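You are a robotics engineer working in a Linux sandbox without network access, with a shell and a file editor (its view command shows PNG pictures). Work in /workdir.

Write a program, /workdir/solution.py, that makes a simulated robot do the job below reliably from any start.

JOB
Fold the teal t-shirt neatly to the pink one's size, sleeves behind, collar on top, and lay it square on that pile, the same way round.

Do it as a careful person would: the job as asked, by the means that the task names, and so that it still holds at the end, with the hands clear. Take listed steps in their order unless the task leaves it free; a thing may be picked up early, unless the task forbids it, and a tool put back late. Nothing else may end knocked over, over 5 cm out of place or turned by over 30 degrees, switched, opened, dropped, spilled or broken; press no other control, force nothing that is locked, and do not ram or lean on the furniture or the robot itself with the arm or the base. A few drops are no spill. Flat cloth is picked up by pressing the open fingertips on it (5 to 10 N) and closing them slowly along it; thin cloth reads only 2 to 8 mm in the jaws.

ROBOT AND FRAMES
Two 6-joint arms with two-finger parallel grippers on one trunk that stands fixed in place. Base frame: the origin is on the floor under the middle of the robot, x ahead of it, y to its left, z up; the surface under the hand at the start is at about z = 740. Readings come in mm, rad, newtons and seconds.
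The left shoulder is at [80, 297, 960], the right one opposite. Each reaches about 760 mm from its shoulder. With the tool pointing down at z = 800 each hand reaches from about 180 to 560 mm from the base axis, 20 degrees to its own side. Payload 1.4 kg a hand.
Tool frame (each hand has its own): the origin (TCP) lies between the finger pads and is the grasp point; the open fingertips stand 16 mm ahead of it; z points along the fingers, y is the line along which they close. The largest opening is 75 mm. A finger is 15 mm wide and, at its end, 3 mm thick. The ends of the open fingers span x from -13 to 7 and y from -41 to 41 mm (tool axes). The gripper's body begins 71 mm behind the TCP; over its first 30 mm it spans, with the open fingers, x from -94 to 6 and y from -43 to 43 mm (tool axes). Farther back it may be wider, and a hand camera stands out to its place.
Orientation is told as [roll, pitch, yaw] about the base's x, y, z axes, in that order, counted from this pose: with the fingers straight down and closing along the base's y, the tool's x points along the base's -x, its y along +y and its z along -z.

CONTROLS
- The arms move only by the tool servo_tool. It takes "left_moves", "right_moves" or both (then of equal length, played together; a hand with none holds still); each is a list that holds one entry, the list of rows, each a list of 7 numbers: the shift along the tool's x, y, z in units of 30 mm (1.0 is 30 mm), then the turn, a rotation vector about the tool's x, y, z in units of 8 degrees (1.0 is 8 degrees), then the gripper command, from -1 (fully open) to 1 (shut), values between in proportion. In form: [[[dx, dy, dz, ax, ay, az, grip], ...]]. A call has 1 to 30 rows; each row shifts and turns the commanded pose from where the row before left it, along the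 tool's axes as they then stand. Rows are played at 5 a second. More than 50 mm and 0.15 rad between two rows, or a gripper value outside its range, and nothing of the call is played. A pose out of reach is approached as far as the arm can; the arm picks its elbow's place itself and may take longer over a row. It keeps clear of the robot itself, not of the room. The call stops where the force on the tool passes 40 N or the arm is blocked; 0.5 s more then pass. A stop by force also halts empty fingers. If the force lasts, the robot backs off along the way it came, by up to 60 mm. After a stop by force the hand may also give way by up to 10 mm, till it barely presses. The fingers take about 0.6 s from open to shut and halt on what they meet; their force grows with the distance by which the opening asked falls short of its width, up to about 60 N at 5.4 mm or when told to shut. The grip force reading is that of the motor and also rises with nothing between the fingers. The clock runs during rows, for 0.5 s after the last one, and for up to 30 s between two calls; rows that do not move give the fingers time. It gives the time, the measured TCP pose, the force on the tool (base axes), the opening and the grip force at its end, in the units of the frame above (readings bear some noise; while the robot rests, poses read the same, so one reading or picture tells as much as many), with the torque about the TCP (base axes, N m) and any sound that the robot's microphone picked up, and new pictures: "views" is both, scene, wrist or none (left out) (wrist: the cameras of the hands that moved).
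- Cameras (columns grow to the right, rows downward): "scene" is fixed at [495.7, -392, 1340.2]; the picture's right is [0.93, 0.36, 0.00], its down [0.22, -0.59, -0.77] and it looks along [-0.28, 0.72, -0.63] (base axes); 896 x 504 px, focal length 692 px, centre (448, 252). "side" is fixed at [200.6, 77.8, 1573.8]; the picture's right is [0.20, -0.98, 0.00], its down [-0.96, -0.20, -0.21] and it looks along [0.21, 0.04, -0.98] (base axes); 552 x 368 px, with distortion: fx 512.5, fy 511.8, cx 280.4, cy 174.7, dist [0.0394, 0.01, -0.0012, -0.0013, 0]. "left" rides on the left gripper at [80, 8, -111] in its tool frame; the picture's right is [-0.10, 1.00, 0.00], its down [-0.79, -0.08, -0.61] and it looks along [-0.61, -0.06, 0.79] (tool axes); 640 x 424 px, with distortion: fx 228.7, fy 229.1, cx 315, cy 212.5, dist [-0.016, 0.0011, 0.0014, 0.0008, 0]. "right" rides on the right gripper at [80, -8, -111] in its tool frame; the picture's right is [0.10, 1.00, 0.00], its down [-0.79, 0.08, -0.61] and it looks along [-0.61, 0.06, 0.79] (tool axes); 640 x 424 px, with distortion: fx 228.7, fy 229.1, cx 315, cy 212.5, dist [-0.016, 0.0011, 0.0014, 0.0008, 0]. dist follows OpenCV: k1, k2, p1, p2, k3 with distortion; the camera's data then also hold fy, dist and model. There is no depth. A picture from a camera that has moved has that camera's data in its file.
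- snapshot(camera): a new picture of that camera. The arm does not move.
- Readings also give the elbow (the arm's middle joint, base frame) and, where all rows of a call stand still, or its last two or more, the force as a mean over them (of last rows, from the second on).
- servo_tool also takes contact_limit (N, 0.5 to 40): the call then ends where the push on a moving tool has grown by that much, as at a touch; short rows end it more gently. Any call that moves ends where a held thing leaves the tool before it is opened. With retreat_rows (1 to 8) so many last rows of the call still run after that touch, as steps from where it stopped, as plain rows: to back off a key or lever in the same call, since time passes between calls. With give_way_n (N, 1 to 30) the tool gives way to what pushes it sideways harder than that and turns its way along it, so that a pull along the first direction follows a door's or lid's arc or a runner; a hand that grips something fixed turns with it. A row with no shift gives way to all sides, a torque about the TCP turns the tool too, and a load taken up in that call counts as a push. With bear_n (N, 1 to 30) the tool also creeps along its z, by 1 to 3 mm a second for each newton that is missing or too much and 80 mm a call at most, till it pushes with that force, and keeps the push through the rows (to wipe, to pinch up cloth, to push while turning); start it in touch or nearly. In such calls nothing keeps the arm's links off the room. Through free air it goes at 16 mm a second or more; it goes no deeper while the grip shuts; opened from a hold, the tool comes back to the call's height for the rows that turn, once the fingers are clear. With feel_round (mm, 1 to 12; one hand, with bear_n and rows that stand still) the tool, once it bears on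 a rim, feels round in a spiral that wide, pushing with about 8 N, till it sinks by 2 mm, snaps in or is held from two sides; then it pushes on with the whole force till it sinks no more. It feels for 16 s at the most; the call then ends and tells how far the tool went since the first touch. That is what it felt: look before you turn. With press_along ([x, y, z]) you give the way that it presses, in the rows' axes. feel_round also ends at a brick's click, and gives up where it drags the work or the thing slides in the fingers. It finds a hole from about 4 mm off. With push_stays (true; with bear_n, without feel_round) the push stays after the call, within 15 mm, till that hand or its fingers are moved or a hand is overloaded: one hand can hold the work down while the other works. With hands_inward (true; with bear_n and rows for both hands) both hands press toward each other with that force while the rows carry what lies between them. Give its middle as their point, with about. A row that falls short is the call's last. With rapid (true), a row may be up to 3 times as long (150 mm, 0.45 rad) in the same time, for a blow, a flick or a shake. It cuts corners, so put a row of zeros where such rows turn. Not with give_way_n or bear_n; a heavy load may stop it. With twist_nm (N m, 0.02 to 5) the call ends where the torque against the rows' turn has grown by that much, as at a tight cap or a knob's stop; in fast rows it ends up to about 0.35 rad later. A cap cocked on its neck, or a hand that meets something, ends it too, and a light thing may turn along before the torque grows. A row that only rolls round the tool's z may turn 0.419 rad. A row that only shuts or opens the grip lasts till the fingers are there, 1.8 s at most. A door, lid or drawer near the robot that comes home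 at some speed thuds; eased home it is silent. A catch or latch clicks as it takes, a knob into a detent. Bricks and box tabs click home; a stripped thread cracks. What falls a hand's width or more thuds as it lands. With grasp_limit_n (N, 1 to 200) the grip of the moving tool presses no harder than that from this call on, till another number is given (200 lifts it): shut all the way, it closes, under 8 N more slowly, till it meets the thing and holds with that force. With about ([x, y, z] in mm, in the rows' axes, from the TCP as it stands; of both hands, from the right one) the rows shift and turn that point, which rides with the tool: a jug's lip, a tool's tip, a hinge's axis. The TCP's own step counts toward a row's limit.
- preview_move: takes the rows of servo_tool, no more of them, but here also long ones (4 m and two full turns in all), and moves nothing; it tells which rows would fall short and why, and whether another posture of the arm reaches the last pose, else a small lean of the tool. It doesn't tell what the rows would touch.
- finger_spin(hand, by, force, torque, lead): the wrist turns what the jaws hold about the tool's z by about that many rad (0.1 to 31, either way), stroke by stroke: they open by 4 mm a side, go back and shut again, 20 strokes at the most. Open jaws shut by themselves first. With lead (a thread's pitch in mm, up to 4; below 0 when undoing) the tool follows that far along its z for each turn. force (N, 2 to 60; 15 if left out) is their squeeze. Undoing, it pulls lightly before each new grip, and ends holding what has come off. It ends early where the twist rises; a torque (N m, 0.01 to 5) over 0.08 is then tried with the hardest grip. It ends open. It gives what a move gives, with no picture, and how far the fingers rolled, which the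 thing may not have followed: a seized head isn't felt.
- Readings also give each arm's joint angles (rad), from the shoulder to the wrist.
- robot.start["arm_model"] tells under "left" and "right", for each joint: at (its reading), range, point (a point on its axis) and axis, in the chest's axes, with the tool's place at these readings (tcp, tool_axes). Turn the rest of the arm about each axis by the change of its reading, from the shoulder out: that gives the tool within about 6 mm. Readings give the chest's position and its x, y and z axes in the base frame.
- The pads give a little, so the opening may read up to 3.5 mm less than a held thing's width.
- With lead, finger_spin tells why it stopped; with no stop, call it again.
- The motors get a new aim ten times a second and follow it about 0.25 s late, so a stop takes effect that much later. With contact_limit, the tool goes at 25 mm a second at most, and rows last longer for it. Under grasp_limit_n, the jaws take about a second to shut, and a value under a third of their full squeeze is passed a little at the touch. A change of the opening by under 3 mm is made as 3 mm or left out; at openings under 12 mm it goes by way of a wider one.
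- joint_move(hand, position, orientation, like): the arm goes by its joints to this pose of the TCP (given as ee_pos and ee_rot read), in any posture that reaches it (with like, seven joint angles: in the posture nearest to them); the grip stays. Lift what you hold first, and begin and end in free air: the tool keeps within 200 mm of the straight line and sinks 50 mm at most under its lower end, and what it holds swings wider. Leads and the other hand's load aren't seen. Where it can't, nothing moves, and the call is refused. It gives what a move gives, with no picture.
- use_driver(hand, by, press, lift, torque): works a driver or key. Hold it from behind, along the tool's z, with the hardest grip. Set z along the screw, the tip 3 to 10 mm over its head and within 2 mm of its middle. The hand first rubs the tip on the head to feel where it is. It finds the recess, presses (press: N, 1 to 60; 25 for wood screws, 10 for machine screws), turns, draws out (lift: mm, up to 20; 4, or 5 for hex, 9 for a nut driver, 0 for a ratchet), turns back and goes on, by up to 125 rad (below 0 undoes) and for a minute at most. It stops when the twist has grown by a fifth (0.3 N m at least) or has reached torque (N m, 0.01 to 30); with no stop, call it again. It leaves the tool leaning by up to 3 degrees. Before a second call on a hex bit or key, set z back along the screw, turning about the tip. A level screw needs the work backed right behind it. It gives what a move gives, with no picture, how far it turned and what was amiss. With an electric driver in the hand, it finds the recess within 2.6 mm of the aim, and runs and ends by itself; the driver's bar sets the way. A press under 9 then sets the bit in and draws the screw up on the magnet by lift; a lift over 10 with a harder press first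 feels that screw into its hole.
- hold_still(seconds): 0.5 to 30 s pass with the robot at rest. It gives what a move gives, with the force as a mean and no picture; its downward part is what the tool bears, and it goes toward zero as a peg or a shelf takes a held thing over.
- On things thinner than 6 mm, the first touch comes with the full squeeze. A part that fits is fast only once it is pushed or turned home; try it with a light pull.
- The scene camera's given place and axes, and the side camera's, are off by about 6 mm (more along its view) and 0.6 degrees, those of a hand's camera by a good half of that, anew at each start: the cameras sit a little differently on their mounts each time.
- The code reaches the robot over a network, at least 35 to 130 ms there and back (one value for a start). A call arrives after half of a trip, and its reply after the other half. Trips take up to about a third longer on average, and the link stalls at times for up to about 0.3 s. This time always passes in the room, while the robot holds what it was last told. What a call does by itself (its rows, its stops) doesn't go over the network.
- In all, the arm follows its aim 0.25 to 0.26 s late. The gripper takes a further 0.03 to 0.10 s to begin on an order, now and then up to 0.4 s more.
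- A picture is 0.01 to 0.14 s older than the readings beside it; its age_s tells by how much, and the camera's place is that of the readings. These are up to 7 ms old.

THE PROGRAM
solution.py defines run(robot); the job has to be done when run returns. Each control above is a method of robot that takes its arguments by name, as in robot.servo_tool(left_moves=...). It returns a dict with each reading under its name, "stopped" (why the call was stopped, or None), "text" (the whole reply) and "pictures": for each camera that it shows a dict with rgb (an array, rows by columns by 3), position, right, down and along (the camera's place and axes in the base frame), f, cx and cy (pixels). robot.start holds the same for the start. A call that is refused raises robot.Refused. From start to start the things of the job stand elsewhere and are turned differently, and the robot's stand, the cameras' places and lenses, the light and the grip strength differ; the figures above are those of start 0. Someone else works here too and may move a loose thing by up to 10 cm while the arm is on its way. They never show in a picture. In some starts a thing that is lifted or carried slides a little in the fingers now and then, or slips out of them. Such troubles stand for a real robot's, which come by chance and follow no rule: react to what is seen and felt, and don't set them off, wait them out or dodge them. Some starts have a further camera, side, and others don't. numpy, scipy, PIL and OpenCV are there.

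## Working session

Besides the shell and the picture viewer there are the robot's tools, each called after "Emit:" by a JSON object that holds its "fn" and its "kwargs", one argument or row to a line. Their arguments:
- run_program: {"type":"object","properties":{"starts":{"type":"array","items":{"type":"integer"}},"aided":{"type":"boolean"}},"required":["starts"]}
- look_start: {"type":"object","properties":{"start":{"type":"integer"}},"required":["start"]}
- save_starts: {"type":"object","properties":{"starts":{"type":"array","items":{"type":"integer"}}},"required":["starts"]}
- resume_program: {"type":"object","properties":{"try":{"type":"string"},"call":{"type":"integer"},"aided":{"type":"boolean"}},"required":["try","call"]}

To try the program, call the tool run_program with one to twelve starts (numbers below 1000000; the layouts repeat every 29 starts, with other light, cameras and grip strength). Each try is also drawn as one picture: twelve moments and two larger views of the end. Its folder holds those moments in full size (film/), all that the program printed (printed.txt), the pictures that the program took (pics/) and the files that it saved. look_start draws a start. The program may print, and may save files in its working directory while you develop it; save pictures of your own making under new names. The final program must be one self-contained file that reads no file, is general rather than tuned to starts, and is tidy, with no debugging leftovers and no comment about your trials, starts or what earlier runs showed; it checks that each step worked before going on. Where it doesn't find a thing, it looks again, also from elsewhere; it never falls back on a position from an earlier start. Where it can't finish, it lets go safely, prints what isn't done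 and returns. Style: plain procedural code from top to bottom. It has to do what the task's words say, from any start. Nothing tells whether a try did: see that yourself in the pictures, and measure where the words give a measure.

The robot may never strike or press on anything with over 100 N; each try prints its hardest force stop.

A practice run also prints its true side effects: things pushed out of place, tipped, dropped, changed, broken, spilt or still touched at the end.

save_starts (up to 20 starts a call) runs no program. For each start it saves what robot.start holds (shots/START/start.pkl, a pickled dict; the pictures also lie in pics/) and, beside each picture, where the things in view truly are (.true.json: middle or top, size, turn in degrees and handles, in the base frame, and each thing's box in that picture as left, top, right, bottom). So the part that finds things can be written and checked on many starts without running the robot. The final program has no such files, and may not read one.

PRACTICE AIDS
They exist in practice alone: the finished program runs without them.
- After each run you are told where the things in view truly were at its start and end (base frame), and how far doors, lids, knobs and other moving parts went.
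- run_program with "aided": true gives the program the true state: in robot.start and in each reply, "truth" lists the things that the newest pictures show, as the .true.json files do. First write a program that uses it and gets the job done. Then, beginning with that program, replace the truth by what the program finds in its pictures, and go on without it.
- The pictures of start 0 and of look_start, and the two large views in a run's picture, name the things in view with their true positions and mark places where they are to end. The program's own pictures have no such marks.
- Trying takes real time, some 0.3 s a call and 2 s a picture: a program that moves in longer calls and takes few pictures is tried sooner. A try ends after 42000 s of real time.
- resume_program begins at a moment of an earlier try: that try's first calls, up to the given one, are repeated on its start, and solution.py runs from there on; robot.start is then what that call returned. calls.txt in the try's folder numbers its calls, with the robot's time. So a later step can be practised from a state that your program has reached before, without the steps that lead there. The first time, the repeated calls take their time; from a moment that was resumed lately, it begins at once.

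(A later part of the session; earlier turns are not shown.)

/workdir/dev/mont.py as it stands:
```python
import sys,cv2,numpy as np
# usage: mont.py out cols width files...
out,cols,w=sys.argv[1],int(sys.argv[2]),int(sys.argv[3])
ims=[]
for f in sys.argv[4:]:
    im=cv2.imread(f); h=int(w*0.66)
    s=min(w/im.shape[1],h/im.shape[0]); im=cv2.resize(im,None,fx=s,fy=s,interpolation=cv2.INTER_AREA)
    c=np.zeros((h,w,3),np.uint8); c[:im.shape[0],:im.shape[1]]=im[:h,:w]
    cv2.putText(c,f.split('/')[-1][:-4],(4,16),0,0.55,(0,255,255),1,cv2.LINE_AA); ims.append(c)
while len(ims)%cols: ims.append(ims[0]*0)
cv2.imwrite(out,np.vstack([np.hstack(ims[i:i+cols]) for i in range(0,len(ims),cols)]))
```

```bash
cd /workdir/runs; ls 006_start21 006_start21/pics | head -100; cat 006_start21/log.txt | cut -c1-220
```

```text
006_start21:
calls.txt
film
film.png
log.txt
pics
printed.txt
solution.py

006_start21/pics:
000_left.json
000_left.png
000_right.json
000_right.png
000_scene.json
000_scene.png
000_side.json
000_side.png
004_left.json
004_left.png
004_right.json
004_right.png
004_scene.json
004_scene.png
005_left.json
005_left.png
005_right.json
005_right.png
005_scene.json
005_scene.png
006_side.json
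006_side.png
007_left.json
007_left.png
007_right.json
007_right.png
007_scene.json
007_scene.png
009_left.json
009_left.png
009_right.json
009_right.png
009_scene.json
009_scene.png
010_left.json
010_left.png
010_right.json
010_right.png
010_scene.json
010_scene.png
011_side.json
011_side.png
015_right.json
015_right.png
015_scene.json
015_scene.png
017_left.json
017_left.png
017_scene.json
017_scene.png
018_left.json
018_left.png
018_right.json
018_right.png
018_scene.json
018_scene.png
019_side.json
019_side.png
020_left.json
020_left.png
020_right.json
020_right.png
020_scene.json
020_scene.png
022_left.json
022_left.png
022_right.json
022_right.png
022_scene.json
022_scene.png
023_side.json
023_side.png
024_left.json
024_left.png
024_right.json
024_right.png
024_scene.json
024_scene.png
025_side.json
025_side.png
030_left.json
030_left.png
030_scene.json
030_scene.png
032_right.json
032_right.png
032_scene.json
032_scene.png
033_left.json
033_left.png
/workdir/runs/006_start21 ['log.txt', '.link', 'solution.py', 'printed.txt', 'pics']
H over     t=3.6 l [436.5 257.5 782.9] [  0.1  -9.6 -89.8] F [-0.4 -0.5  0.7] w 30.4 gf 0.0 
H over     t=3.6 r [433.8 -66.3 783.6] [-0.5 -9.8 90.1] F [-0.6  0.1  1.4] w 30.4 gf 0.0 
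      err {'left': [1.5, -0.3, 3.1], 'right': [-1.2, 1.5, 3.8]}
H press    t=6.0 l [437.4 258.4 759.5] [  0.2  -9.6 -89.8] F [ 0.1 -0.6  4.4] w 30.4 gf 0.1 
H press    t=6.0 r [434.8 -66.6 760.9] [-0.5 -9.8 90. ] F [-1.6 -0.4  3.3] w 30.4 gf 0.0 
H shut     t=13.9 l [446.7 257.6 758.3] [  2.4  -9.8 -90.2] F [-1.1  0.1 10.3] w 2.1 gf 50.9 
H shut     t=13.9 r [442.8 -62.5 760.4] [ -2.2 -10.8  90.4] F [1.6 1.2 8.1] w 0.0 gf 33.9 
H lift     t=17.5 l [ 539.6  258.1 1008.4] [ 13.4 -11.3 -92.7] F [-0.7  0.5 -0.2] w 2.1 gf 51.3 
H lift     t=17.5 r [ 539.2  -74.3 1003.6] [-20.3 -18.5  94.9] F [1.6 0.8 1.2] w 0.0 gf 34.3 
      err {'left': [-1.1, -2.1, -24.7], 'right': [0.3, -1.6, -28.0]}
   TRUE [[567.0, 296.0, 780.0], [305.0, 193.0, 743.0], [553.0, -58.0, 742.0], [515.0, 279.0, 828.0]] [658.0, 202.0, 742.0] 995.0 0.48 wall 505
H lay      t=21.4 l [291.3 261.9 769. ] [  1.1 -10.3 -90.3] F [ 3.1 -0.1 -0.8] w 2.1 gf 50.6 
H lay      t=21.4 r [287.2 -70.2 765.8] [  0.2 -10.2  90.3] F [ 0.8 -0.7  0.7] w 0.0 gf 34.0 
      err {'left': [6.3, 2.1, 1.2], 'right': [2.2, -0.4, -2.0]}
   TRUE [[475.0, 323.0, 760.0], [262.0, 179.0, 742.0], [571.0, -16.0, 743.0], [418.0, 280.0, 751.0]] [546.0, 168.0, 757.0] 791.0 0.43 wall 557
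H open     t=22.6 l [290.4 262.5 769. ] [  0.9 -10.3 -90.3] F [ 1.1  0.1 -0.1] w 22.0 gf 0.1 
H open     t=22.6 r [287.3 -70.1 766. ] [  0.  -10.   90.5] F [ 0.1 -0.4  0.1] w 22.0 gf 0.0 
H off      t=24.0 l [260.  262.  810.4] [  0.  -10.2 -90.2] F [ 1.1  0.7 -1.4] w 22.0 gf 0.0 
H off      t=24.0 r [259.4 -71.4 809.9] [ 0.1 -9.9 90.5] F [-0.1 -0.2 -1.7] w 22.0 gf 0.0 
      err {'left': [-4.4, -0.5, -3.6], 'right': [-1.9, -1.3, -1.1]}
park       t=27.4 l [300.7 299.1 969.2] [ 0.1 -0.7  0.2] F [-0.2 -0.5 -0.9] w 22.0 gf 0.1 
park       t=27.4 r [ 248.7 -327.4  966.9] [ 0.4 -0.8  0.1] F [-1.4  0.2 -1.1] w 22.0 gf 0.1 
      err {'left': [0.7, -0.9, 3.2], 'right': [-1.3, 2.6, 0.9]}
   TRUE [[477.0, 324.0, 755.0], [262.0, 179.0, 742.0], [571.0, -16.0, 742.0], [419.0, 280.0, 750.0]] [547.0, 168.0, 757.0] 790.0 0.43 wall 596
pre        t=29.6 l [273.8 152.2 895.4] [ -0.1 -19.5 -14.8] F [0.8 1.5 0.5] w 22.0 gf 0.1 
pre        t=29.6 r [ 501.7 -156.4  895.3] [ 0.4 -4.  14.3] F [-7.9 -2.3 -1.2] w 22.0 gf 0.1 
      err {'left': [-0.9, 0.8, 0.4], 'right': [2.8, -6.0, -0.7]}
A over     t=31.6 l [332.3 146.5 831.7] [  0.4 -24.9 -15. ] F [-3.5  2.2  1.2] w 30.1 gf 0.1 
A over     t=31.6 r [495.  113.1 830.4] [  0.7 -35.5  15.2] F [-5.5 -6.9  0.1] w 30.1 gf 0.0 
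   !! right hand out of reach, approached as far as the arm can: row 7 (row 7: the arm would meet the other arm; short by 11.0 mm and 0.017 rad)
      err {'right': [-7.5, -28.9, 53.8], 'left': [-3.2, 0.2, 53.2]}
A press    t=32.4 r [495.5 113.  831.2] [  0.9 -35.6  15.1] F [ 0.4 -0.2 -0.9] w 30.1 gf 0.0 
   !! right hand out of reach, approached as far as the arm can: row 1 (row 1: the arm would meet the robot's body; short by 0.0 mm and 0.0 rad)
A shut     t=33.3 r [495.4 113.1 828.1] [  1.1 -35.6  14.8] F [0.2 0.3 0. ] w 24.8 gf 0.1 
   !! right hand out of reach, approached as far as the arm can: row 1 (row 1: the arm would meet the robot's body; short by 0.0 mm and 0.0 rad)
A press    t=35.7 l [333.7 146.9 804. ] [  0.4 -24.9 -15. ] F [ 1.7 -2.   0.5] w 30.1 gf 0.1 
A shut     t=38.5 l [332.4 147.6 771.7] [  0.3 -24.8 -15.1] F [ 1.3 -2.  -1.3] w 0.0 gf 38.7 
A lift     t=39.5 l [332.3 144.5 787.7] [  0.3 -24.5 -15.2] F [ 2.9 -1.8 -3.1] w 0.0 gf 38.4 
A lift     t=39.5 r [501.4 123.9 814.4] [  0.4 -37.1  15. ] F [-0.2 -1.1  0.2] w 0.0 gf 39.2 
   !! left hand out of reach, approached as far as the arm can: row 2 (row 2: the arm would meet the other arm; short by 16.0 mm and 0.0 rad)
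   !! right hand out of reach, approached as far as the arm can: row 2 (row 2: the arm would meet the other arm; short by 10.0 mm and 0.017 rad)
      err {'right': [-3.1, 56.4, -130.2], 'left': [-1.2, 72.7, -158.8]}
   TRUE [[477.0, 324.0, 755.0], [262.0, 179.0, 742.0], [571.0, -16.0, 742.0], [419.0, 280.0, 750.0]] [547.0, 168.0, 757.0] 790.0 0.43 wall 619
A lay      t=40.5 l [332.  136.2 800.2] [  0.2 -24.6 -15.4] F [ 0.1  0.  -0.5] w 0.0 gf 38.3 
A lay      t=40.5 r [498.8 114.  828.9] [ -0.1 -36.9  15.2] F [ 5.5  7.3 -0.1] w 0.0 gf 39.2 
   !! left hand out of reach, approached as far as the arm can: row 2 (row 2: the arm would meet the other arm; short by 14.0 mm and 0.0 rad)
      err {'right': [-5.7, 226.5, 62.3], 'left': [-1.5, 244.4, 31.7]}
   TRUE [[477.0, 324.0, 755.0], [262.0, 179.0, 742.0], [571.0, -16.0, 742.0], [419.0, 280.0, 750.0]] [547.0, 168.0, 757.0] 790.0 0.43 wall 623
A open     t=41.7 l [332.2 136.4 800.2] [  0.3 -24.6 -15.4] F [-0.1 -0.6  0.2] w 22.0 gf 0.1 
A open     t=41.7 r [498.7 113.8 828. ] [ -0.1 -36.8  15.2] F [2.1 2.2 0.6] w 22.0 gf 0.1 
A off      t=43.1 l [330.9 110.2 844.1] [  0.2 -24.5 -15.5] F [ 0.2  1.4 -2.1] w 22.0 gf 0.0 
A off      t=43.1 r [500.2  85.5 869.4] [ -0.6 -36.9  15.3] F [ 0.4 -0.3 -0.8] w 22.0 gf 0.0 
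      err {'left': [-1.3, -0.2, -1.1], 'right': [1.5, -2.3, -3.6]}
   TRUE [[477.0, 324.0, 755.0], [262.0, 179.0, 742.0], [571.0, -16.0, 742.0], [419.0, 280.0, 750.0]] [547.0, 168.0, 757.0] 790.0 0.43 wall 629
swap       t=45.5 l [299.8 247.8 898.8] [ 0.  -0.6  0.1] F [-0.7 -0.2 -1.9] w 22.0 gf 0.2 
swap       t=45.5 r [ 401.7 -249.2  899.1] [ 0.2 -0.4 -0.2] F [ 3.3  0.6 -0.3] w 22.0 gf 0.0 
      err {'left': [-0.2, -2.2, 2.8], 'right': [1.7, 0.8, 3.1]}
   TRUE [[477.0, 324.0, 755.0], [262.0, 179.0, 742.0], [571.0, -16.0, 742.0], [419.0, 280.0, 750.0]] [547.0, 168.0, 757.0] 790.0 0.43 wall 635
swap       t=47.6 l [502.8 203.6 878.1] [ -0.3  -5.5 -14.2] F [ 7.  -1.3  0. ] w 22.0 gf 0.0 
swap       t=47.6 r [ 273.  -103.1  877.4] [  0.4 -19.7  15.3] F [ 0.4 -0.3 -0.7] w 22.0 gf 0.2 
      err {'left': [4.1, 3.2, 2.2], 'right': [-1.7, -1.7, 2.4]}
   margin B over right [0.82, 0.93, 0.99, 0.99, 0.98, 0.96, 0.76, 0.48, -0.02, -1.0, -1.0]
B over     t=50.1 l [506.7 247.9 794. ] [  0.5  -4.6 -15.6] F [-3.2  0.4  1. ] w 30.1 gf 0.1 
B over     t=50.1 r [337.  247.  820.6] [  9.5 -31.8  10.4] F [-2.1 -2.5  0.6] w 30.1 gf 0.1 
   !! right hand out of reach, approached as far as the arm can: row 10 (row 10: the arm is stretched; short by 24.0 mm and 0.122 rad)
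      err {'left': [-4.0, -1.5, 14.1], 'right': [1.5, -0.2, 42.1]}
B press    t=51.7 l [507.3 248.  783.1] [  0.4  -4.8 -15.6] F [-0.1  0.9  0.2] w 30.1 gf 0.0 
   !! left hand out of reach, approached as far as the arm can: row 5 (row 5: the arm would meet the robot's body; short by 0.0 mm and 0.0 rad)
B shut     t=52.8 l [506.9 248.3 782.1] [  0.4  -4.7 -15.6] F [-0.2  0.2 -0.2] w 24.8 gf 0.1 
   !! left hand out of reach, approached as far as the arm can: row 1 (row 1: the arm would meet the robot's body; short by 0.0 mm and 0.0 rad)
B press    t=55.2 r [337.  250.1 794.1] [  9.1 -31.6  10.6] F [-0.4 -0.1  1. ] w 30.1 gf 0.1 
B shut     t=57.5 r [339.6 253.5 780.3] [  9.6 -32.1  10.3] F [-0.8 -1.1  0.8] w 10.1 gf 0.1 
   !! right hand out of reach, approached as far as the arm can: row 4 (row 4: the arm is stretched; short by 0.0 mm and 0.0 rad)
   margin B lift right [-0.04, 0.12, 0.26, 0.39, 0.5, 0.59, 0.66, 0.64, 0.63, 0.66, 0.68, 0.7, 0.7, 0.71, 0.7, 0.7, 0.7]
B lift     t=59.5 l [512.6 147.7 858.6] [ -1.1  -8.4 -15. ] F [-2.1  1.2 -0.8] w 0.0 gf 39.7 
B lift     t=59.5 r [332.7 134.  860.2] [  0.6 -26.   14.4] F [2.1 5.4 0.2] w 0.3 gf 0.0 
   !! left hand out of reach, approached as far as the arm can: row 7 (row 7: the arm would meet the other arm; short by 16.0 mm and 0.017 rad)
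      err {'left': [5.8, 192.9, -86.9], 'right': [-0.8, 185.8, -86.3]}
   TRUE [[476.0, 324.0, 756.0], [262.0, 178.0, 742.0], [571.0, -16.0, 742.0], [419.0, 280.0, 750.0]] [547.0, 168.0, 757.0] 790.0 0.43 wall 736
B lay      t=64.4 l [508.7 131.  767.4] [  0.4  -3.8 -14.8] F [-3.1  0.  -0.4] w 0.0 gf 38.7 
B lay      t=64.4 r [334.1 126.3 773.1] [  0.6 -24.8  15.1] F [-1.6 -4.2  1.4] w 0.3 gf 0.1 
      err {'left': [-4.0, 0.6, -2.5], 'right': [0.6, -1.9, 4.6]}
   TRUE [[476.0, 324.0, 755.0], [262.0, 178.0, 742.0], [571.0, -16.0, 742.0], [419.0, 280.0, 750.0]] [547.0, 168.0, 757.0] 790.0 0.43 wall 748
B open     t=65.6 l [509.2 130.2 768. ] [  0.3  -4.1 -14.7] F [ 0.  -0.2 -0.3] w 22.0 gf 0.0 
B open     t=65.6 r [334.  126.5 773.5] [  0.5 -24.9  15.2] F [-0.8 -0.9  0.6] w 22.0 gf 0.2 
B off      t=66.9 l [508.7 156.  809.7] [  0.4  -4.4 -14.7] F [ 4.  -1.5 -1. ] w 22.0 gf 0.1 
B off      t=66.9 r [334.4 152.1 815.1] [  0.  -24.5  15.6] F [-1.3 -3.4 -1.1] w 22.0 gf 0.1 
      err {'left': [-0.5, -0.2, -3.3], 'right': [0.4, -0.4, -3.4]}
   TRUE [[476.0, 324.0, 755.0], [262.0, 178.0, 742.0], [571.0, -16.0, 742.0], [419.0, 280.0, 750.0]] [547.0, 168.0, 757.0] 790.0 0.43 wall 767
park       t=70.0 l [304.3 301.5 968.2] [-0.1 -0.8  0. ] F [ 1.1 -0.2  0.3] w 22.0 gf 0.0 
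park       t=70.0 r [ 245.5 -330.8  962.6] [ 0.  -0.2 -0.2] F [-1.8  1.4 -1.6] w 22.0 gf 0.0 
      err {'left': [4.3, 1.5, 2.2], 'right': [-4.5, -0.8, -3.4]}
   TRUE [[476.0, 324.0, 755.0], [262.0, 178.0, 742.0], [571.0, -16.0, 742.0], [419.0, 280.0, 750.0]] [547.0, 168.0, 757.0] 790.0 0.43 wall 775
C over     t=73.7 l [336.4 249.9 781.1] [ -0.3 -32.  -89.7] F [-0.5 -1.7  2. ] w 30.1 gf 0.2 
C over     t=73.7 r [341.5  90.9 787. ] [ -0.5 -32.4  77.5] F [ 3.6  3.1 -1. ] w 30.1 gf 0.1 
      err {'left': [-2.6, 1.4, 3.5], 'right': [4.3, 3.2, 9.4]}
C press    t=76.0 l [336.5 249.1 764.9] [ -0.1 -32.1 -89.9] F [-1.   0.7  7.5] w 29.7 gf 0.1 
C press    t=76.0 r [341.7  90.6 764.3] [ -0.5 -32.3  77.5] F [-2.8 -3.8  4.5] w 30.1 gf 0.0 
C shut     t=79.0 l [344.  246.9 763.7] [  1.7 -33.  -90.8] F [-0.3  0.9  9. ] w 1.8 gf 51.2 
C shut     t=79.0 r [346.7  92.8 763.6] [ -1.2 -33.4  77.7] F [-1.9 -3.6  9. ] w 0.0 gf 35.8 
C lift     t=82.2 l [ 334.5  249.8 1044. ] [  8.2 -32.2 -94.6] F [-2.7 -1.6 -4.1] w 1.8 gf 50.7 
C lift     t=82.2 r [ 337.5   86.3 1042.3] [  0.9 -31.   77.9] F [-5.1 -5.3 -4. ] w 0.0 gf 36.0 
      err {'left': [-2.2, -0.6, -15.1], 'right': [0.3, 0.0, -17.3]}
   TRUE [[263.0, 292.0, 752.0], [252.0, 171.0, 742.0], [527.0, 145.0, 743.0], [334.0, 294.0, 902.0]] [365.0, 292.0, 790.0] 1034.0 0.27 wall 977
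C over     t=87.7 l [ 490.2 -229.5 1047.2] [  36.4  -61.6 -106.1] F [-1.8  1.2 -1.2] w 1.8 gf 51.3 
C over     t=87.7 r [ 522.6 -390.4 1049.8] [-26.8 -24.8 100.9] F [-0.9  0.  -0.4] w 0.0 gf 35.4 
      err {'left': [0.3, 0.3, 6.2], 'right': [1.9, 4.3, 0.9]}
   TRUE [[417.0, -212.0, 753.0], [379.0, -233.0, 742.0], [537.0, -37.0, 744.0], [487.0, -167.0, 892.0]] [474.0, -158.0, 800.0] 1031.0 0.19 wall 1066
C lay      t=90.5 l [ 351.3 -268.9  897.3] [  4.7 -43.1 -81. ] F [ 1.4 -1.1 -0.1] w 1.8 gf 51.0 
C lay      t=90.5 r [ 379.6 -426.6  890.9] [  9.4 -31.   73.3] F [ 2.  -1.  -0.2] w 0.0 gf 36.0 
      err {'left': [4.8, -4.7, 5.7], 'right': [-0.4, 0.4, -2.7]}
C lay      t=92.7 l [ 275.4 -281.7  816.7] [  0.8 -34.4 -78.1] F [ 2.7 -5.   0.3] w 1.8 gf 50.8 
C lay      t=92.7 r [ 305.3 -444.7  816.9] [ 13.3 -29.   62.6] F [-0.9  1.   0.7] w 0.0 gf 35.6 
      err {'left': [4.3, 0.2, 5.8], 'right': [1.6, -1.5, 5.3]}
   TRUE [[416.0, -214.0, 746.0], [379.0, -233.0, 742.0], [541.0, -43.0, 744.0], [400.0, -209.0, 802.0]] [467.0, -165.0, 777.0] 832.0 0.26 wall 1177
C open     t=93.9 l [ 275.1 -280.9  816.1] [  0.7 -34.1 -78. ] F [-0.6  1.6 -0.8] w 21.7 gf 0.2 
C open     t=93.9 r [ 303.6 -444.3  815.2] [ 13.7 -28.9  62.3] F [-0.6 -0.1  0.4] w 22.0 gf 0.1 
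C off      t=95.2 l [ 249.5 -284.9  849.5] [  0.3 -35.2 -78. ] F [-3.2  8.3 -1.3] w 21.7 gf 0.0 
C off      t=95.2 r [ 280.  -446.7  856.1] [ 14.6 -29.1  61.4] F [ 1.1  1.1 -2.9] w 22.0 gf 0.0 
      err {'left': [-2.7, 0.9, -11.6], 'right': [-0.7, 2.5, -4.1]}
   TRUE [[416.0, -214.0, 746.0], [379.0, -233.0, 742.0], [541.0, -43.0, 744.0], [404.0, -207.0, 802.0]] [469.0, -165.0, 776.0] 834.0 0.26 wall 1252
end        t=98.4 l [297.   98.2 966.2] [-0.1  0.  -0.2] F [-1.8 -0.9 -0.9] w 21.7 gf 0.1 
end        t=98.4 r [ 376.6 -341.   948.5] [-0.4 -0.7  0.5] F [-2.9  0.2 -0.9] w 22.0 gf 0.1 
      err {'left': [-3.0, -1.8, 0.2], 'right': [0.6, -1.0, 2.5]}
   TRUE [[416.0, -214.0, 746.0], [379.0, -233.0, 742.0], [541.0, -43.0, 744.0], [404.0, -207.0, 802.0]] [469.0, -165.0, 776.0] 834.0 0.26 wall 1266
end        t=100.2 r [ 220.3 -479.5  996.5] [-0.2  0.8 -0.3] F [ 1.8 -0.7 -0.3] w 22.0 gf 0.1 
      err {'right': [0.3, 0.5, 0.5]}
   TRUE [[416.0, -214.0, 746.0], [379.0, -233.0, 742.0], [541.0, -43.0, 744.0], [404.0, -207.0, 802.0]] [469.0, -165.0, 776.0] 834.0 0.26 wall 1272
```

View /workdir/runs/006_start21/film.png

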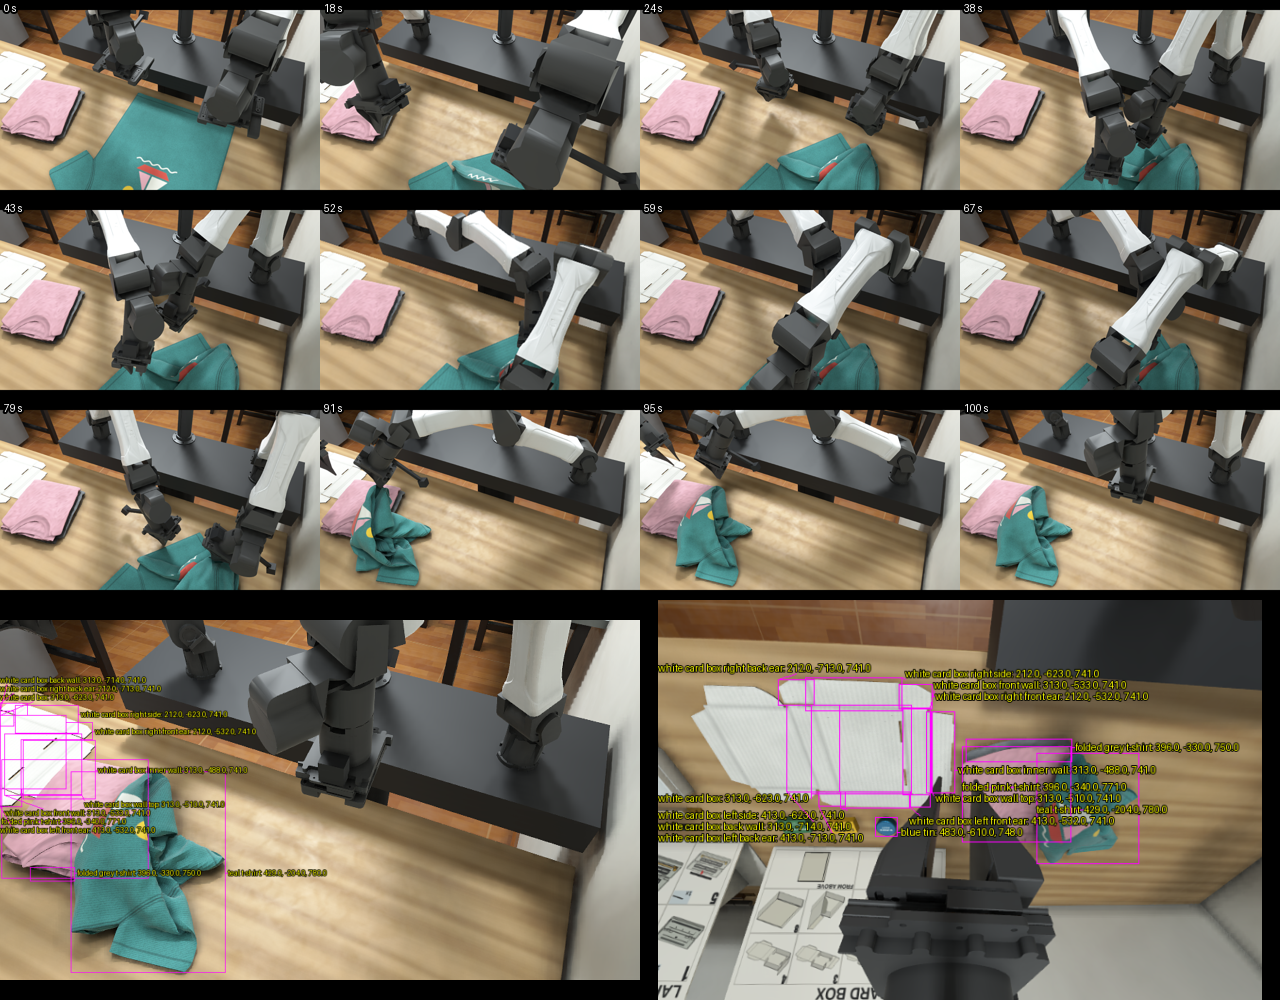

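View /workdir/runs/006_start26/film.png

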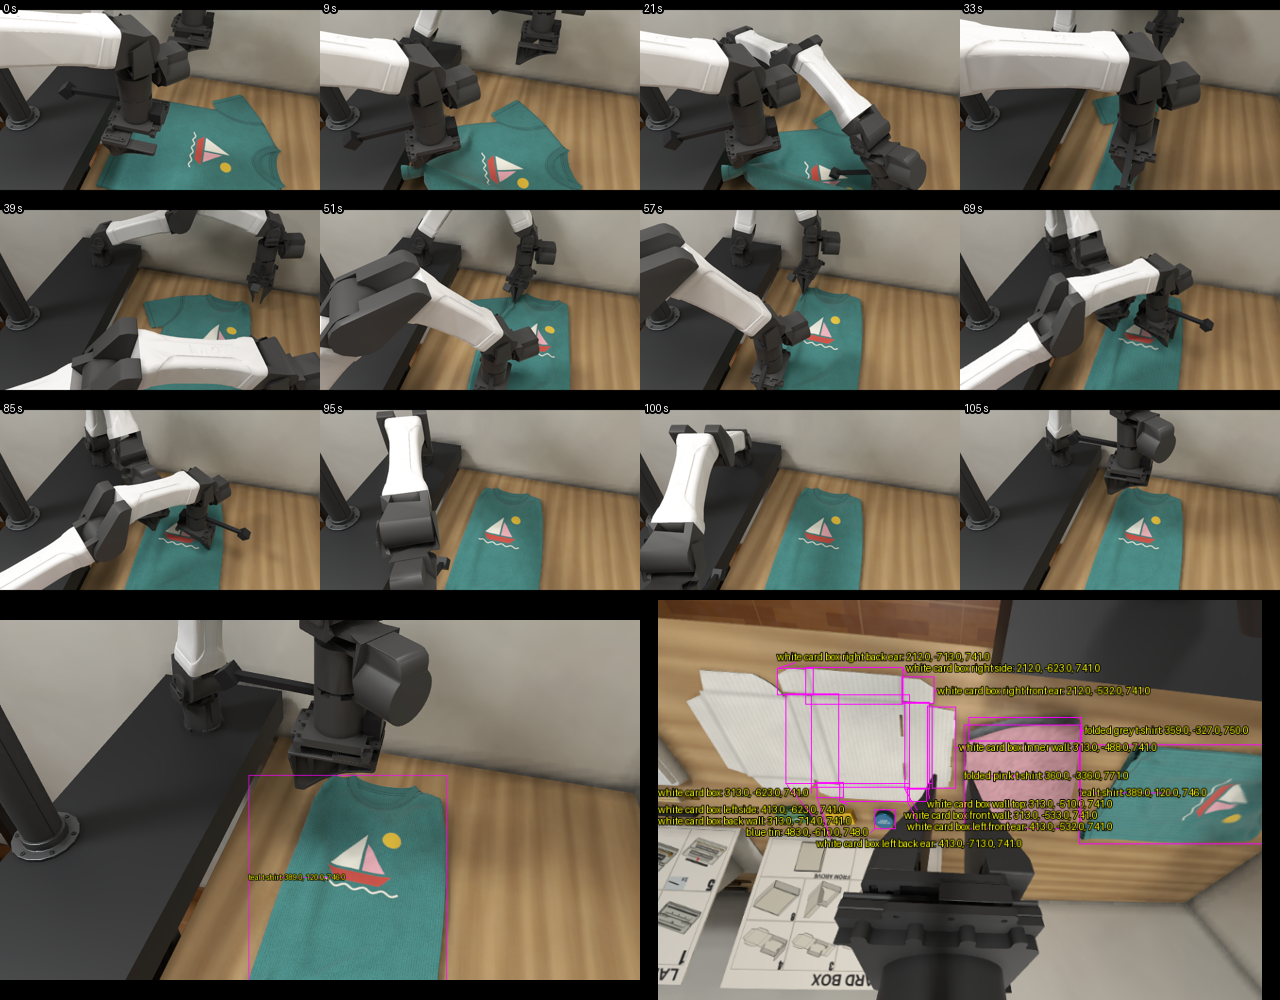

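```bash
cd /workdir/runs; cat 006_start26/log.txt | cut -c1-200 | head -120
```

```text
/workdir/runs/006_start26 ['log.txt', '.link', 'solution.py', 'printed.txt', 'pics']
pre        t=1.4 l [397.4 278.8 966.5] [-0.1  0.3  0.1] F [-3.2 -0.2 -0.8] w 74.9 gf 0.1 
pre        t=1.4 r [261.  -30.2 919. ] [ 0.3 -0.3  9.6] F [-0.3 -0.1  0.9] w 74.9 gf 0.2 
      err {'left': [-2.6, -1.2, 0.5], 'right': [1.0, -0.2, 3.0]}
A1 over    t=3.0 r [223.  -12.4 780.5] [ 0.1 -0.1 10.6] F [-0.6  0.5  0.6] w 30.4 gf 0.1 
      err {'right': [1.0, -0.4, 0.5]}
A1 press   t=5.2 r [222.2 -14.  761.1] [ 0.   0.  10.5] F [1.9 1.3 2.5] w 30.4 gf 0.1 
   !! right hand out of reach, approached as far as the arm can: row 8 (row 8: the arm would meet the robot's body; short by 0.0 mm and 0.0 rad)
A1 shut    t=6.1 r [221.7 -13.1 760.9] [ 0.1  0.  10.6] F [-0.5 -0.9  5.5] w 23.4 gf 0.3 
   !! right hand out of reach, approached as far as the arm can: row 1 (row 1: the arm would meet the robot's body; short by 0.0 mm and 0.0 rad)
A1 pull    t=8.6 r [ 230.4 -109.8  917.1] [-0.5  0.4 29.8] F [-0.6  0.6 -1.3] w 4.7 gf 8.2 
      err {'right': [-1.6, 0.2, -8.9]}
   TRUE [[120.0, 55.0, 703.0], [191.0, -119.0, 848.0], [533.0, -203.0, 741.0], [420.0, 304.0, 742.0]] [595.0, 72.0, 742.0] 910.0 0.84 wall 215
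shoulder [566.9 -34.9] 6.7895366668228
A2 over    t=11.4 l [562.1 -33.1 778.7] [ -0.2 -31.3  -3.3] F [-8.4  6.6  0.6] w 30.4 gf 0.1 
      err {'left': [3.4, 1.4, 1.0]}
A2 press   t=13.8 l [566.3 -36.1 763.3] [ -0.9 -32.3  -2.9] F [-0.9  0.4  3.1] w 30.4 gf 0.1 
A2 shut    t=20.8 l [579.6 -44.5 761.8] [ -2.9 -35.9  -1.5] F [-3.8  2.1  6.8] w 3.9 gf 6.0 
A lift     t=26.6 l [ 409.7  279.5 1134.9] [-22.3  -6.2  79.4] F [ 1.9 -1.7 -0.1] w 2.7 gf 55.0 
A lift     t=26.6 r [ 391.9 -123.6 1148.9] [-26.5 -13.7  93.2] F [-1.9  0.6 -1.8] w 4.3 gf 7.4 
      err {'left': [17.2, -10.7, -14.2], 'right': [-1.0, 0.1, 0.0]}
   margin A top left [0.02, 0.05, 0.08, 0.1, 0.11, 0.11, 0.1, 0.08, 0.05, 0.01, -0.07, -0.14, -0.14, -0.14, -0.14]
A top      t=29.4 l [ 213.4  286.4 1142.3] [-38.4  -3.4  81.7] F [-1.2  1.5  2.2] w 2.7 gf 54.9 
A top      t=29.4 r [ 217.1 -121.3 1148.2] [-22.4 -24.5  95.5] F [1.4 1.  1.8] w 4.3 gf 7.9 
   !! left hand out of reach, approached as far as the arm can: row 11 (row 11: joint 4 at its end (1 is at the shoulder); short by 9.0 mm and 0.017 rad)
      err {'left': [14.9, -4.4, -0.8], 'right': [12.5, 5.2, 2.6]}
   TRUE [[200.0, -127.0, 849.0], [238.0, -138.0, 1079.0], [245.0, 216.0, 979.0], [162.0, 258.0, 784.0]] [226.0, 322.0, 1052.0] 1145.0 0.15 wall 609
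A lay1     t=32.7 l [393.8 291.3 954.8] [-1.2  1.  80.1] F [-6.1 -2.2 -3. ] w 2.7 gf 55.1 
A lay1     t=32.7 r [ 391.4 -120.6  947.5] [-0.6 -1.5 89.5] F [-0.6  0.2 -0.3] w 4.3 gf 6.9 
      err {'left': [3.8, 1.3, 3.8], 'right': [1.4, -0.6, -3.5]}
   TRUE [[296.0, -120.0, 742.0], [401.0, -145.0, 872.0], [419.0, 225.0, 788.0], [190.0, 255.0, 742.0]] [386.0, 327.0, 866.0] 959.0 0.37 wall 649
A lay2     t=36.3 l [583.6 289.5 770.1] [-1.9 -0.1 79.7] F [-10.7  -2.1   1. ] w 2.7 gf 54.9 
A lay2     t=36.3 r [ 578.8 -125.4  772. ] [-9.6 -3.3 91.4] F [-3.3 -0.1  0.8] w 4.3 gf 7.4 
      err {'left': [-0.8, -0.5, 1.1], 'right': [-3.1, -4.3, 3.3]}
   TRUE [[312.0, -133.0, 742.0], [545.0, -155.0, 742.0], [483.0, 196.0, 741.0], [230.0, 254.0, 743.0]] [508.0, 335.0, 742.0] 775.0 0.76 wall 700
A open     t=37.6 l [583.6 295.6 768.8] [-1.8 -1.2 79.9] F [ 0.7 -0.3  0.5] w 21.4 gf 0.1 
A open     t=37.6 r [ 580.3 -136.2  772.3] [-9.6 -1.9 90.4] F [ 0.  -0.6  1.4] w 22.2 gf 0.1 
A off      t=38.9 l [606.8 301.4 805.7] [-8.6 -3.1 80.5] F [4.6 0.6 0.4] w 21.4 gf 0.1 
A off      t=38.9 r [ 602.  -138.2  810.6] [-14.5  -2.5  90.4] F [5.3 1.4 0.6] w 22.2 gf 0.0 
      err {'left': [-2.8, 5.8, -8.1], 'right': [-4.3, -2.0, -6.7]}
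park       t=42.4 l [302.8 300.  965.9] [-0.1 -0.7  0.6] F [4.6 0.3 1.2] w 21.4 gf 0.1 
park       t=42.4 r [ 253.  -331.1  966.7] [-0.5 -0.2  0.4] F [1.9 0.4 0.3] w 22.2 gf 0.0 
      err {'left': [2.8, 0.0, -0.1], 'right': [3.0, -1.1, 0.7]}
   TRUE [[313.0, -134.0, 742.0], [545.0, -151.0, 742.0], [483.0, 195.0, 741.0], [231.0, 254.0, 743.0]] [509.0, 334.0, 742.0] 759.0 0.79 wall 742
B over     t=46.0 l [399.9 296.1 784.4] [-0.1 -0.1 79.1] F [0.4 0.  1.4] w 29.6 gf 0.1 
B over     t=46.0 r [388.9 -99.7 786.8] [-0.1 -0.5 89.1] F [-0.1 -0.1  0.7] w 30.4 gf 0.0 
      err {'left': [-0.4, -2.6, 4.4], 'right': [0.9, -0.7, 6.8]}
B press    t=48.4 l [399.3 296.6 757.7] [-0.2 -0.2 79.2] F [-1.   0.3  1.8] w 29.6 gf 0.1 
B press    t=48.4 r [388.8 -98.5 759.7] [-0.2 -0.5 89.4] F [-0.2  0.1  1.8] w 30.4 gf 0.1 
B shut     t=50.6 l [402.6 295.2 756.7] [-0.9  0.3 79.2] F [-0.6  0.8  7.4] w 2.7 gf 55.1 
B shut     t=50.6 r [390.9 -97.7 758.9] [-0.9 -0.4 89.4] F [-0.7 -0.3  6.5] w 2.3 gf 55.1 
B lift     t=53.4 l [464.  299.4 934.3] [ 0.4  0.  80.2] F [-2.2 -0.5 -0.7] w 2.7 gf 55.2 
B lift     t=53.4 r [ 464.5 -100.3  930.8] [-2.9 -2.  90.3] F [-2.  -1.1 -0.7] w 2.3 gf 54.7 
      err {'left': [-1.0, -1.3, -11.7], 'right': [0.5, 1.2, -15.2]}
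   TRUE [[461.0, -134.0, 860.0], [529.0, -137.0, 742.0], [474.0, 199.0, 741.0], [436.0, 256.0, 769.0]] [502.0, 344.0, 831.0] 928.0 0.34 wall 856
B lay      t=56.8 l [285.5 300.5 771.3] [ 0.3 -0.1 80. ] F [ 1.1 -0.9 -0.3] w 2.7 gf 55.1 
B lay      t=56.8 r [285.6 -99.3 771.8] [-0.2 -0.9 90.1] F [0.9 1.2 0.5] w 2.3 gf 54.9 
      err {'left': [0.5, -0.2, 2.3], 'right': [0.6, 1.7, 2.8]}
   TRUE [[326.0, -134.0, 742.0], [480.0, -140.0, 742.0], [426.0, 195.0, 741.0], [409.0, 245.0, 742.0]] [382.0, 341.0, 742.0] 770.0 0.61 wall 927
B open     t=58.0 l [285.6 300.9 771.2] [ 0.2 -0.1 80.1] F [ 0.6  0.8 -0.2] w 21.8 gf 0.0 
B open     t=58.0 r [ 284.9 -100.4  771.9] [ 0.  -0.7 90.1] F [-0.3 -0.4  0.3] w 22.2 gf 0.0 
B off      t=59.4 l [256.9 299.7 813.1] [ 0.7  0.1 79.9] F [-0.7 -0.1 -3.8] w 21.8 gf 0.0 
B off      t=59.4 r [ 256.1 -102.7  812.4] [ 0.8  0.1 90.1] F [ 1.3  0.7 -2.2] w 22.2 gf 0.0 
      err {'left': [-2.7, -1.2, -3.1], 'right': [-2.8, -2.3, -4.5]}
park       t=62.8 l [301.5 302.4 966.6] [ 0.6 -0.2  0.6] F [0.  1.4 0.1] w 21.8 gf 0.2 
park       t=62.8 r [ 248.6 -329.   968.1] [-0.4 -0.5  0.1] F [-1.7  1.6 -2.3] w 22.2 gf 0.0 
      err {'left': [1.5, 2.4, 0.6], 'right': [-1.4, 1.0, 2.1]}
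   TRUE [[324.0, -132.0, 742.0], [480.0, -139.0, 742.0], [426.0, 195.0, 741.0], [410.0, 244.0, 741.0]] [385.0, 341.0, 742.0] 764.0 0.62 wall 977
pre        t=67.3 l [291.4 199.2 916.1] [  0.1 -24.5  -0.4] F [1.2 0.1 1.1] w 21.8 gf 0.2 
pre        t=67.3 r [ 432.3 -131.9  919.5] [ -0.6  -0.1 129.2] F [-2.1 -3.  -1. ] w 22.2 gf 0.0 
      err {'left': [-1.8, -0.8, 1.6], 'right': [2.3, -1.9, 3.5]}
   margin C over right [0.27, 0.26, 0.24, 0.21, 0.18, 0.14, 0.1, -1.0, -1.0]
C over     t=69.5 l [296.7 103.8 813.9] [ -0.3 -30.4  -4.6] F [ 1.4 -0.5  0. ] w 30.0 gf 0.1 
C over     t=69.5 r [463.4 103.2 805.8] [ -5.5   2.4 158.9] F [-0.8 -1.1  1.2] w 30.0 gf 0.0 
   !! left hand out of reach, approached as far as the arm can: row 8 (row 8: the arm would meet the robot's body; short by 17.0 mm and 0.0 rad)
   !! right hand out of reach, approached as far as the arm can: row 8 (row 8: the arm can't take that pose from this posture; short by 14.0 mm and 0.052 rad)
      err {'left': [1.7, -1.9, 36.0], 'right': [-3.6, -1.8, 25.8]}
C press    t=70.2 l [296.7 103.8 813.9] [ -0.3 -30.4  -4.6] F [-0.5 -0.3  0.4] w 30.0 gf 0.1 
   !! left hand out of reach, approached as far as the arm can: row 1 (row 1: the arm would meet the robot's body; short by 0.0 mm and 0.0 rad)
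C shut     t=71.0 l [297.  105.2 812.2] [ -0.3 -30.4  -4.5] F [-1.4  0.9  0.9] w 25.0 gf 0.1 
   !! left hand out of reach, approached as far as the arm can: row 1 (row 1: the arm would meet the robot's body; short by 0.0 mm and 0.0 rad)
C press    t=73.4 r [464.5 104.8 777. ] [ -5.3   2.4 158.9] F [-1.2 -1.4  0.1] w 30.0 gf 0.0 
C shut     t=85.4 r [467.1 107.9 765.7] [ -5.7   2.5 159.2] F [ 0.  -0.9  0.8] w 0.0 gf 42.1 
C lift     t=87.5 l [292.7 106.  907. ] [  0.6 -29.7  -5.4] F [-2.   2.9 -2.3] w 0.0 gf 41.9 
C lift     t=87.5 r [464.8 100.8 909.8] [-14.9   6.1 157. ] F [6.1 6.8 1.6] w 0.0 gf 41.7 
   !! left hand out of reach, approached as far as the arm can: row 7 (row 7: the arm would meet the other arm; short by 6.0 mm and 0.0 rad)
      err {'left': [-0.7, 0.3, -162.9], 'right': [2.5, 2.1, -159.5]}
   TRUE [[324.0, -132.0, 742.0], [482.0, -135.0, 742.0], [426.0, 195.0, 741.0], [410.0, 244.0, 741.0]] [385.0, 341.0, 742.0] 764.0 0.63 wall 1258
C over     t=89.0 l [299.9  84.3 959.6] [  0.2 -30.5 -14.4] F [-1.7  0.5 -0.9] w 0.0 gf 42.4 
C over     t=89.0 r [462.3  43.9 970.5] [-16.4   5.1 146.4] F [4.6 4.7 0.4] w 0.0 gf 42.3 
   !! left hand out of reach, approached as far as the arm can: row 4 (row 4: the arm would meet the other arm; short by 11.0 mm and 0.035 rad)
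      err {'left': [-149.0, 297.3, -93.5], 'right': [-28.1, 431.6, -90.9]}
   TRUE [[324.0, -132.0, 742.0], [482.0, -135.0, 742.0], [426.0, 195.0, 741.0], [410.0, 244.0, 741.0]] [385.0, 341.0, 742.0] 764.0 0.63 wall 1264
C lay      t=95.1 l [ 302.6 -253.2  895.5] [  1.8 -36.1 -82.7] F [-4.1  7.7 -2.6] w 0.0 gf 42.7 
C lay      t=95.1 r [ 348.2 -427.2  898.8] [ 0.5  0.  83.5] F [2.6 0.  0.3] w 0.0 gf 42.3 
      err {'left': [-4.1, -0.2, 2.9], 'right': [-1.0, -2.3, 2.8]}
C lay      t=97.1 l [ 230.9 -272.7  813. ] [ -0.4 -30.  -81. ] F [ 2.5 -5.7  0.7] w 0.0 gf 41.8 
C lay      t=97.1 r [ 274.6 -445.3  813.7] [-0.6  0.2 84.1] F [-0.2  0.5  0.5] w 0.0 gf 42.2 
      err {'left': [-0.7, 0.4, 1.4], 'right': [1.1, -1.5, -0.3]}
   TRUE [[324.0, -132.0, 742.0], [482.0, -135.0, 742.0], [426.0, 195.0, 741.0], [410.0, 244.0, 741.0]] [385.0, 341.0, 742.0] 764.0 0.63 wall 1285
C open     t=98.3 l [ 230.8 -272.3  811.4] [ -0.2 -29.8 -81.1] F [-0.5  2.6  0. ] w 21.8 gf 0.0 
C open     t=98.3 r [ 274.1 -444.6  813. ] [-0.4  0.1 84.2] F [-0.9 -0.1  1.9] w 21.8 gf 0.1 
C off      t=99.7 l [ 209.3 -277.7  849.7] [  0.  -31.4 -81.1] F [ 1.9 -5.1  0.1] w 21.8 gf 0.2 
C off      t=99.7 r [ 249.2 -450.1  854.5] [ 0.   0.  84.1] F [ 0.2  0.9 -1.2] w 21.8 gf 0.0 
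      err {'left': [1.2, 0.3, -6.7], 'right': [-2.2, 0.2, -3.5]}
   TRUE [[324.0, -132.0, 742.0], [482.0, -135.0, 742.0], [426.0, 195.0, 741.0], [410.0, 244.0, 741.0]] [385.0, 341.0, 742.0] 764.0 0.63 wall 1293
end        t=103.0 l [296.4  98.9 967.1] [-0.2 -0.1 -0.5] F [-3.3  1.2 -2. ] w 21.8 gf 0.1 
end        t=103.0 r [ 339.6 -335.1  949.4] [ 0.2 -0.7  0.1] F [-3.2 -1.1 -1.3] w 21.8 gf 0.0 
      err {'left': [-3.6, -1.1, 1.1], 'right': [-0.4, 0.9, 3.4]}
   TRUE [[324.0, -132.0, 742.0], [482.0, -135.0, 742.0], [426.0, 195.0, 741.0], [410.0, 244.0, 741.0]] [385.0, 341.0, 742.0] 764.0 0.63 wall 1301
end        t=104.9 r [ 219.9 -478.7  994.6] [-0.3  0.3 -0.2] F [ 1.4  0.5 -0.3] w 21.8 gf 0.0 
      err {'right': [-0.1, 1.3, -1.4]}
   TRUE [[324.0, -132.0, 742.0], [482.0, -135.0, 742.0], [426.0, 195.0, 741.0], [410.0, 244.0, 741.0]] [385.0, 341.0, 742.0] 764.0 0.63 wall 1308
```

```bash
cd /workdir/runs; ls 006_start26/pics/*side.png 006_start19/pics/*side.png 006_start5/pics/*side.png | tr '\n' ' '; python3 ../dev/mont.py /tmp/m1.png 4 450 006_start26/pics/*side.png; python3 ../dev/mont.py /tmp/m2.png 4 450 006_start19/pics/*side.png
```

```text
006_start19/pics/000_side.png 006_start19/pics/007_side.png 006_start19/pics/014_side.png 006_start19/pics/016_side.png 006_start19/pics/022_side.png 006_start19/pics/028_side.png 006_start19/pics/033_side.png 006_start19/pics/042_side.png 006_start19/pics/044_side.png 006_start19/pics/050_side.png 006_start19/pics/052_side.png 006_start26/pics/000_side.png 006_start26/pics/007_side.png 006_start26/pics/014_side.png 006_start26/pics/016_side.png 006_start26/pics/021_side.png 006_start26/pics/027_side.png 006_start26/pics/032_side.png 006_start26/pics/041_side.png 006_start26/pics/043_side.png 006_start26/pics/049_side.png 006_start26/pics/051_side.png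 006_start5/pics/000_side.png 006_start5/pics/007_side.png 006_start5/pics/014_side.png 006_start5/pics/016_side.png 006_start5/pics/021_side.png 006_start5/pics/030_side.png 006_start5/pics/032_side.png 006_start5/pics/038_side.png 006_start5/pics/040_side.png 
```

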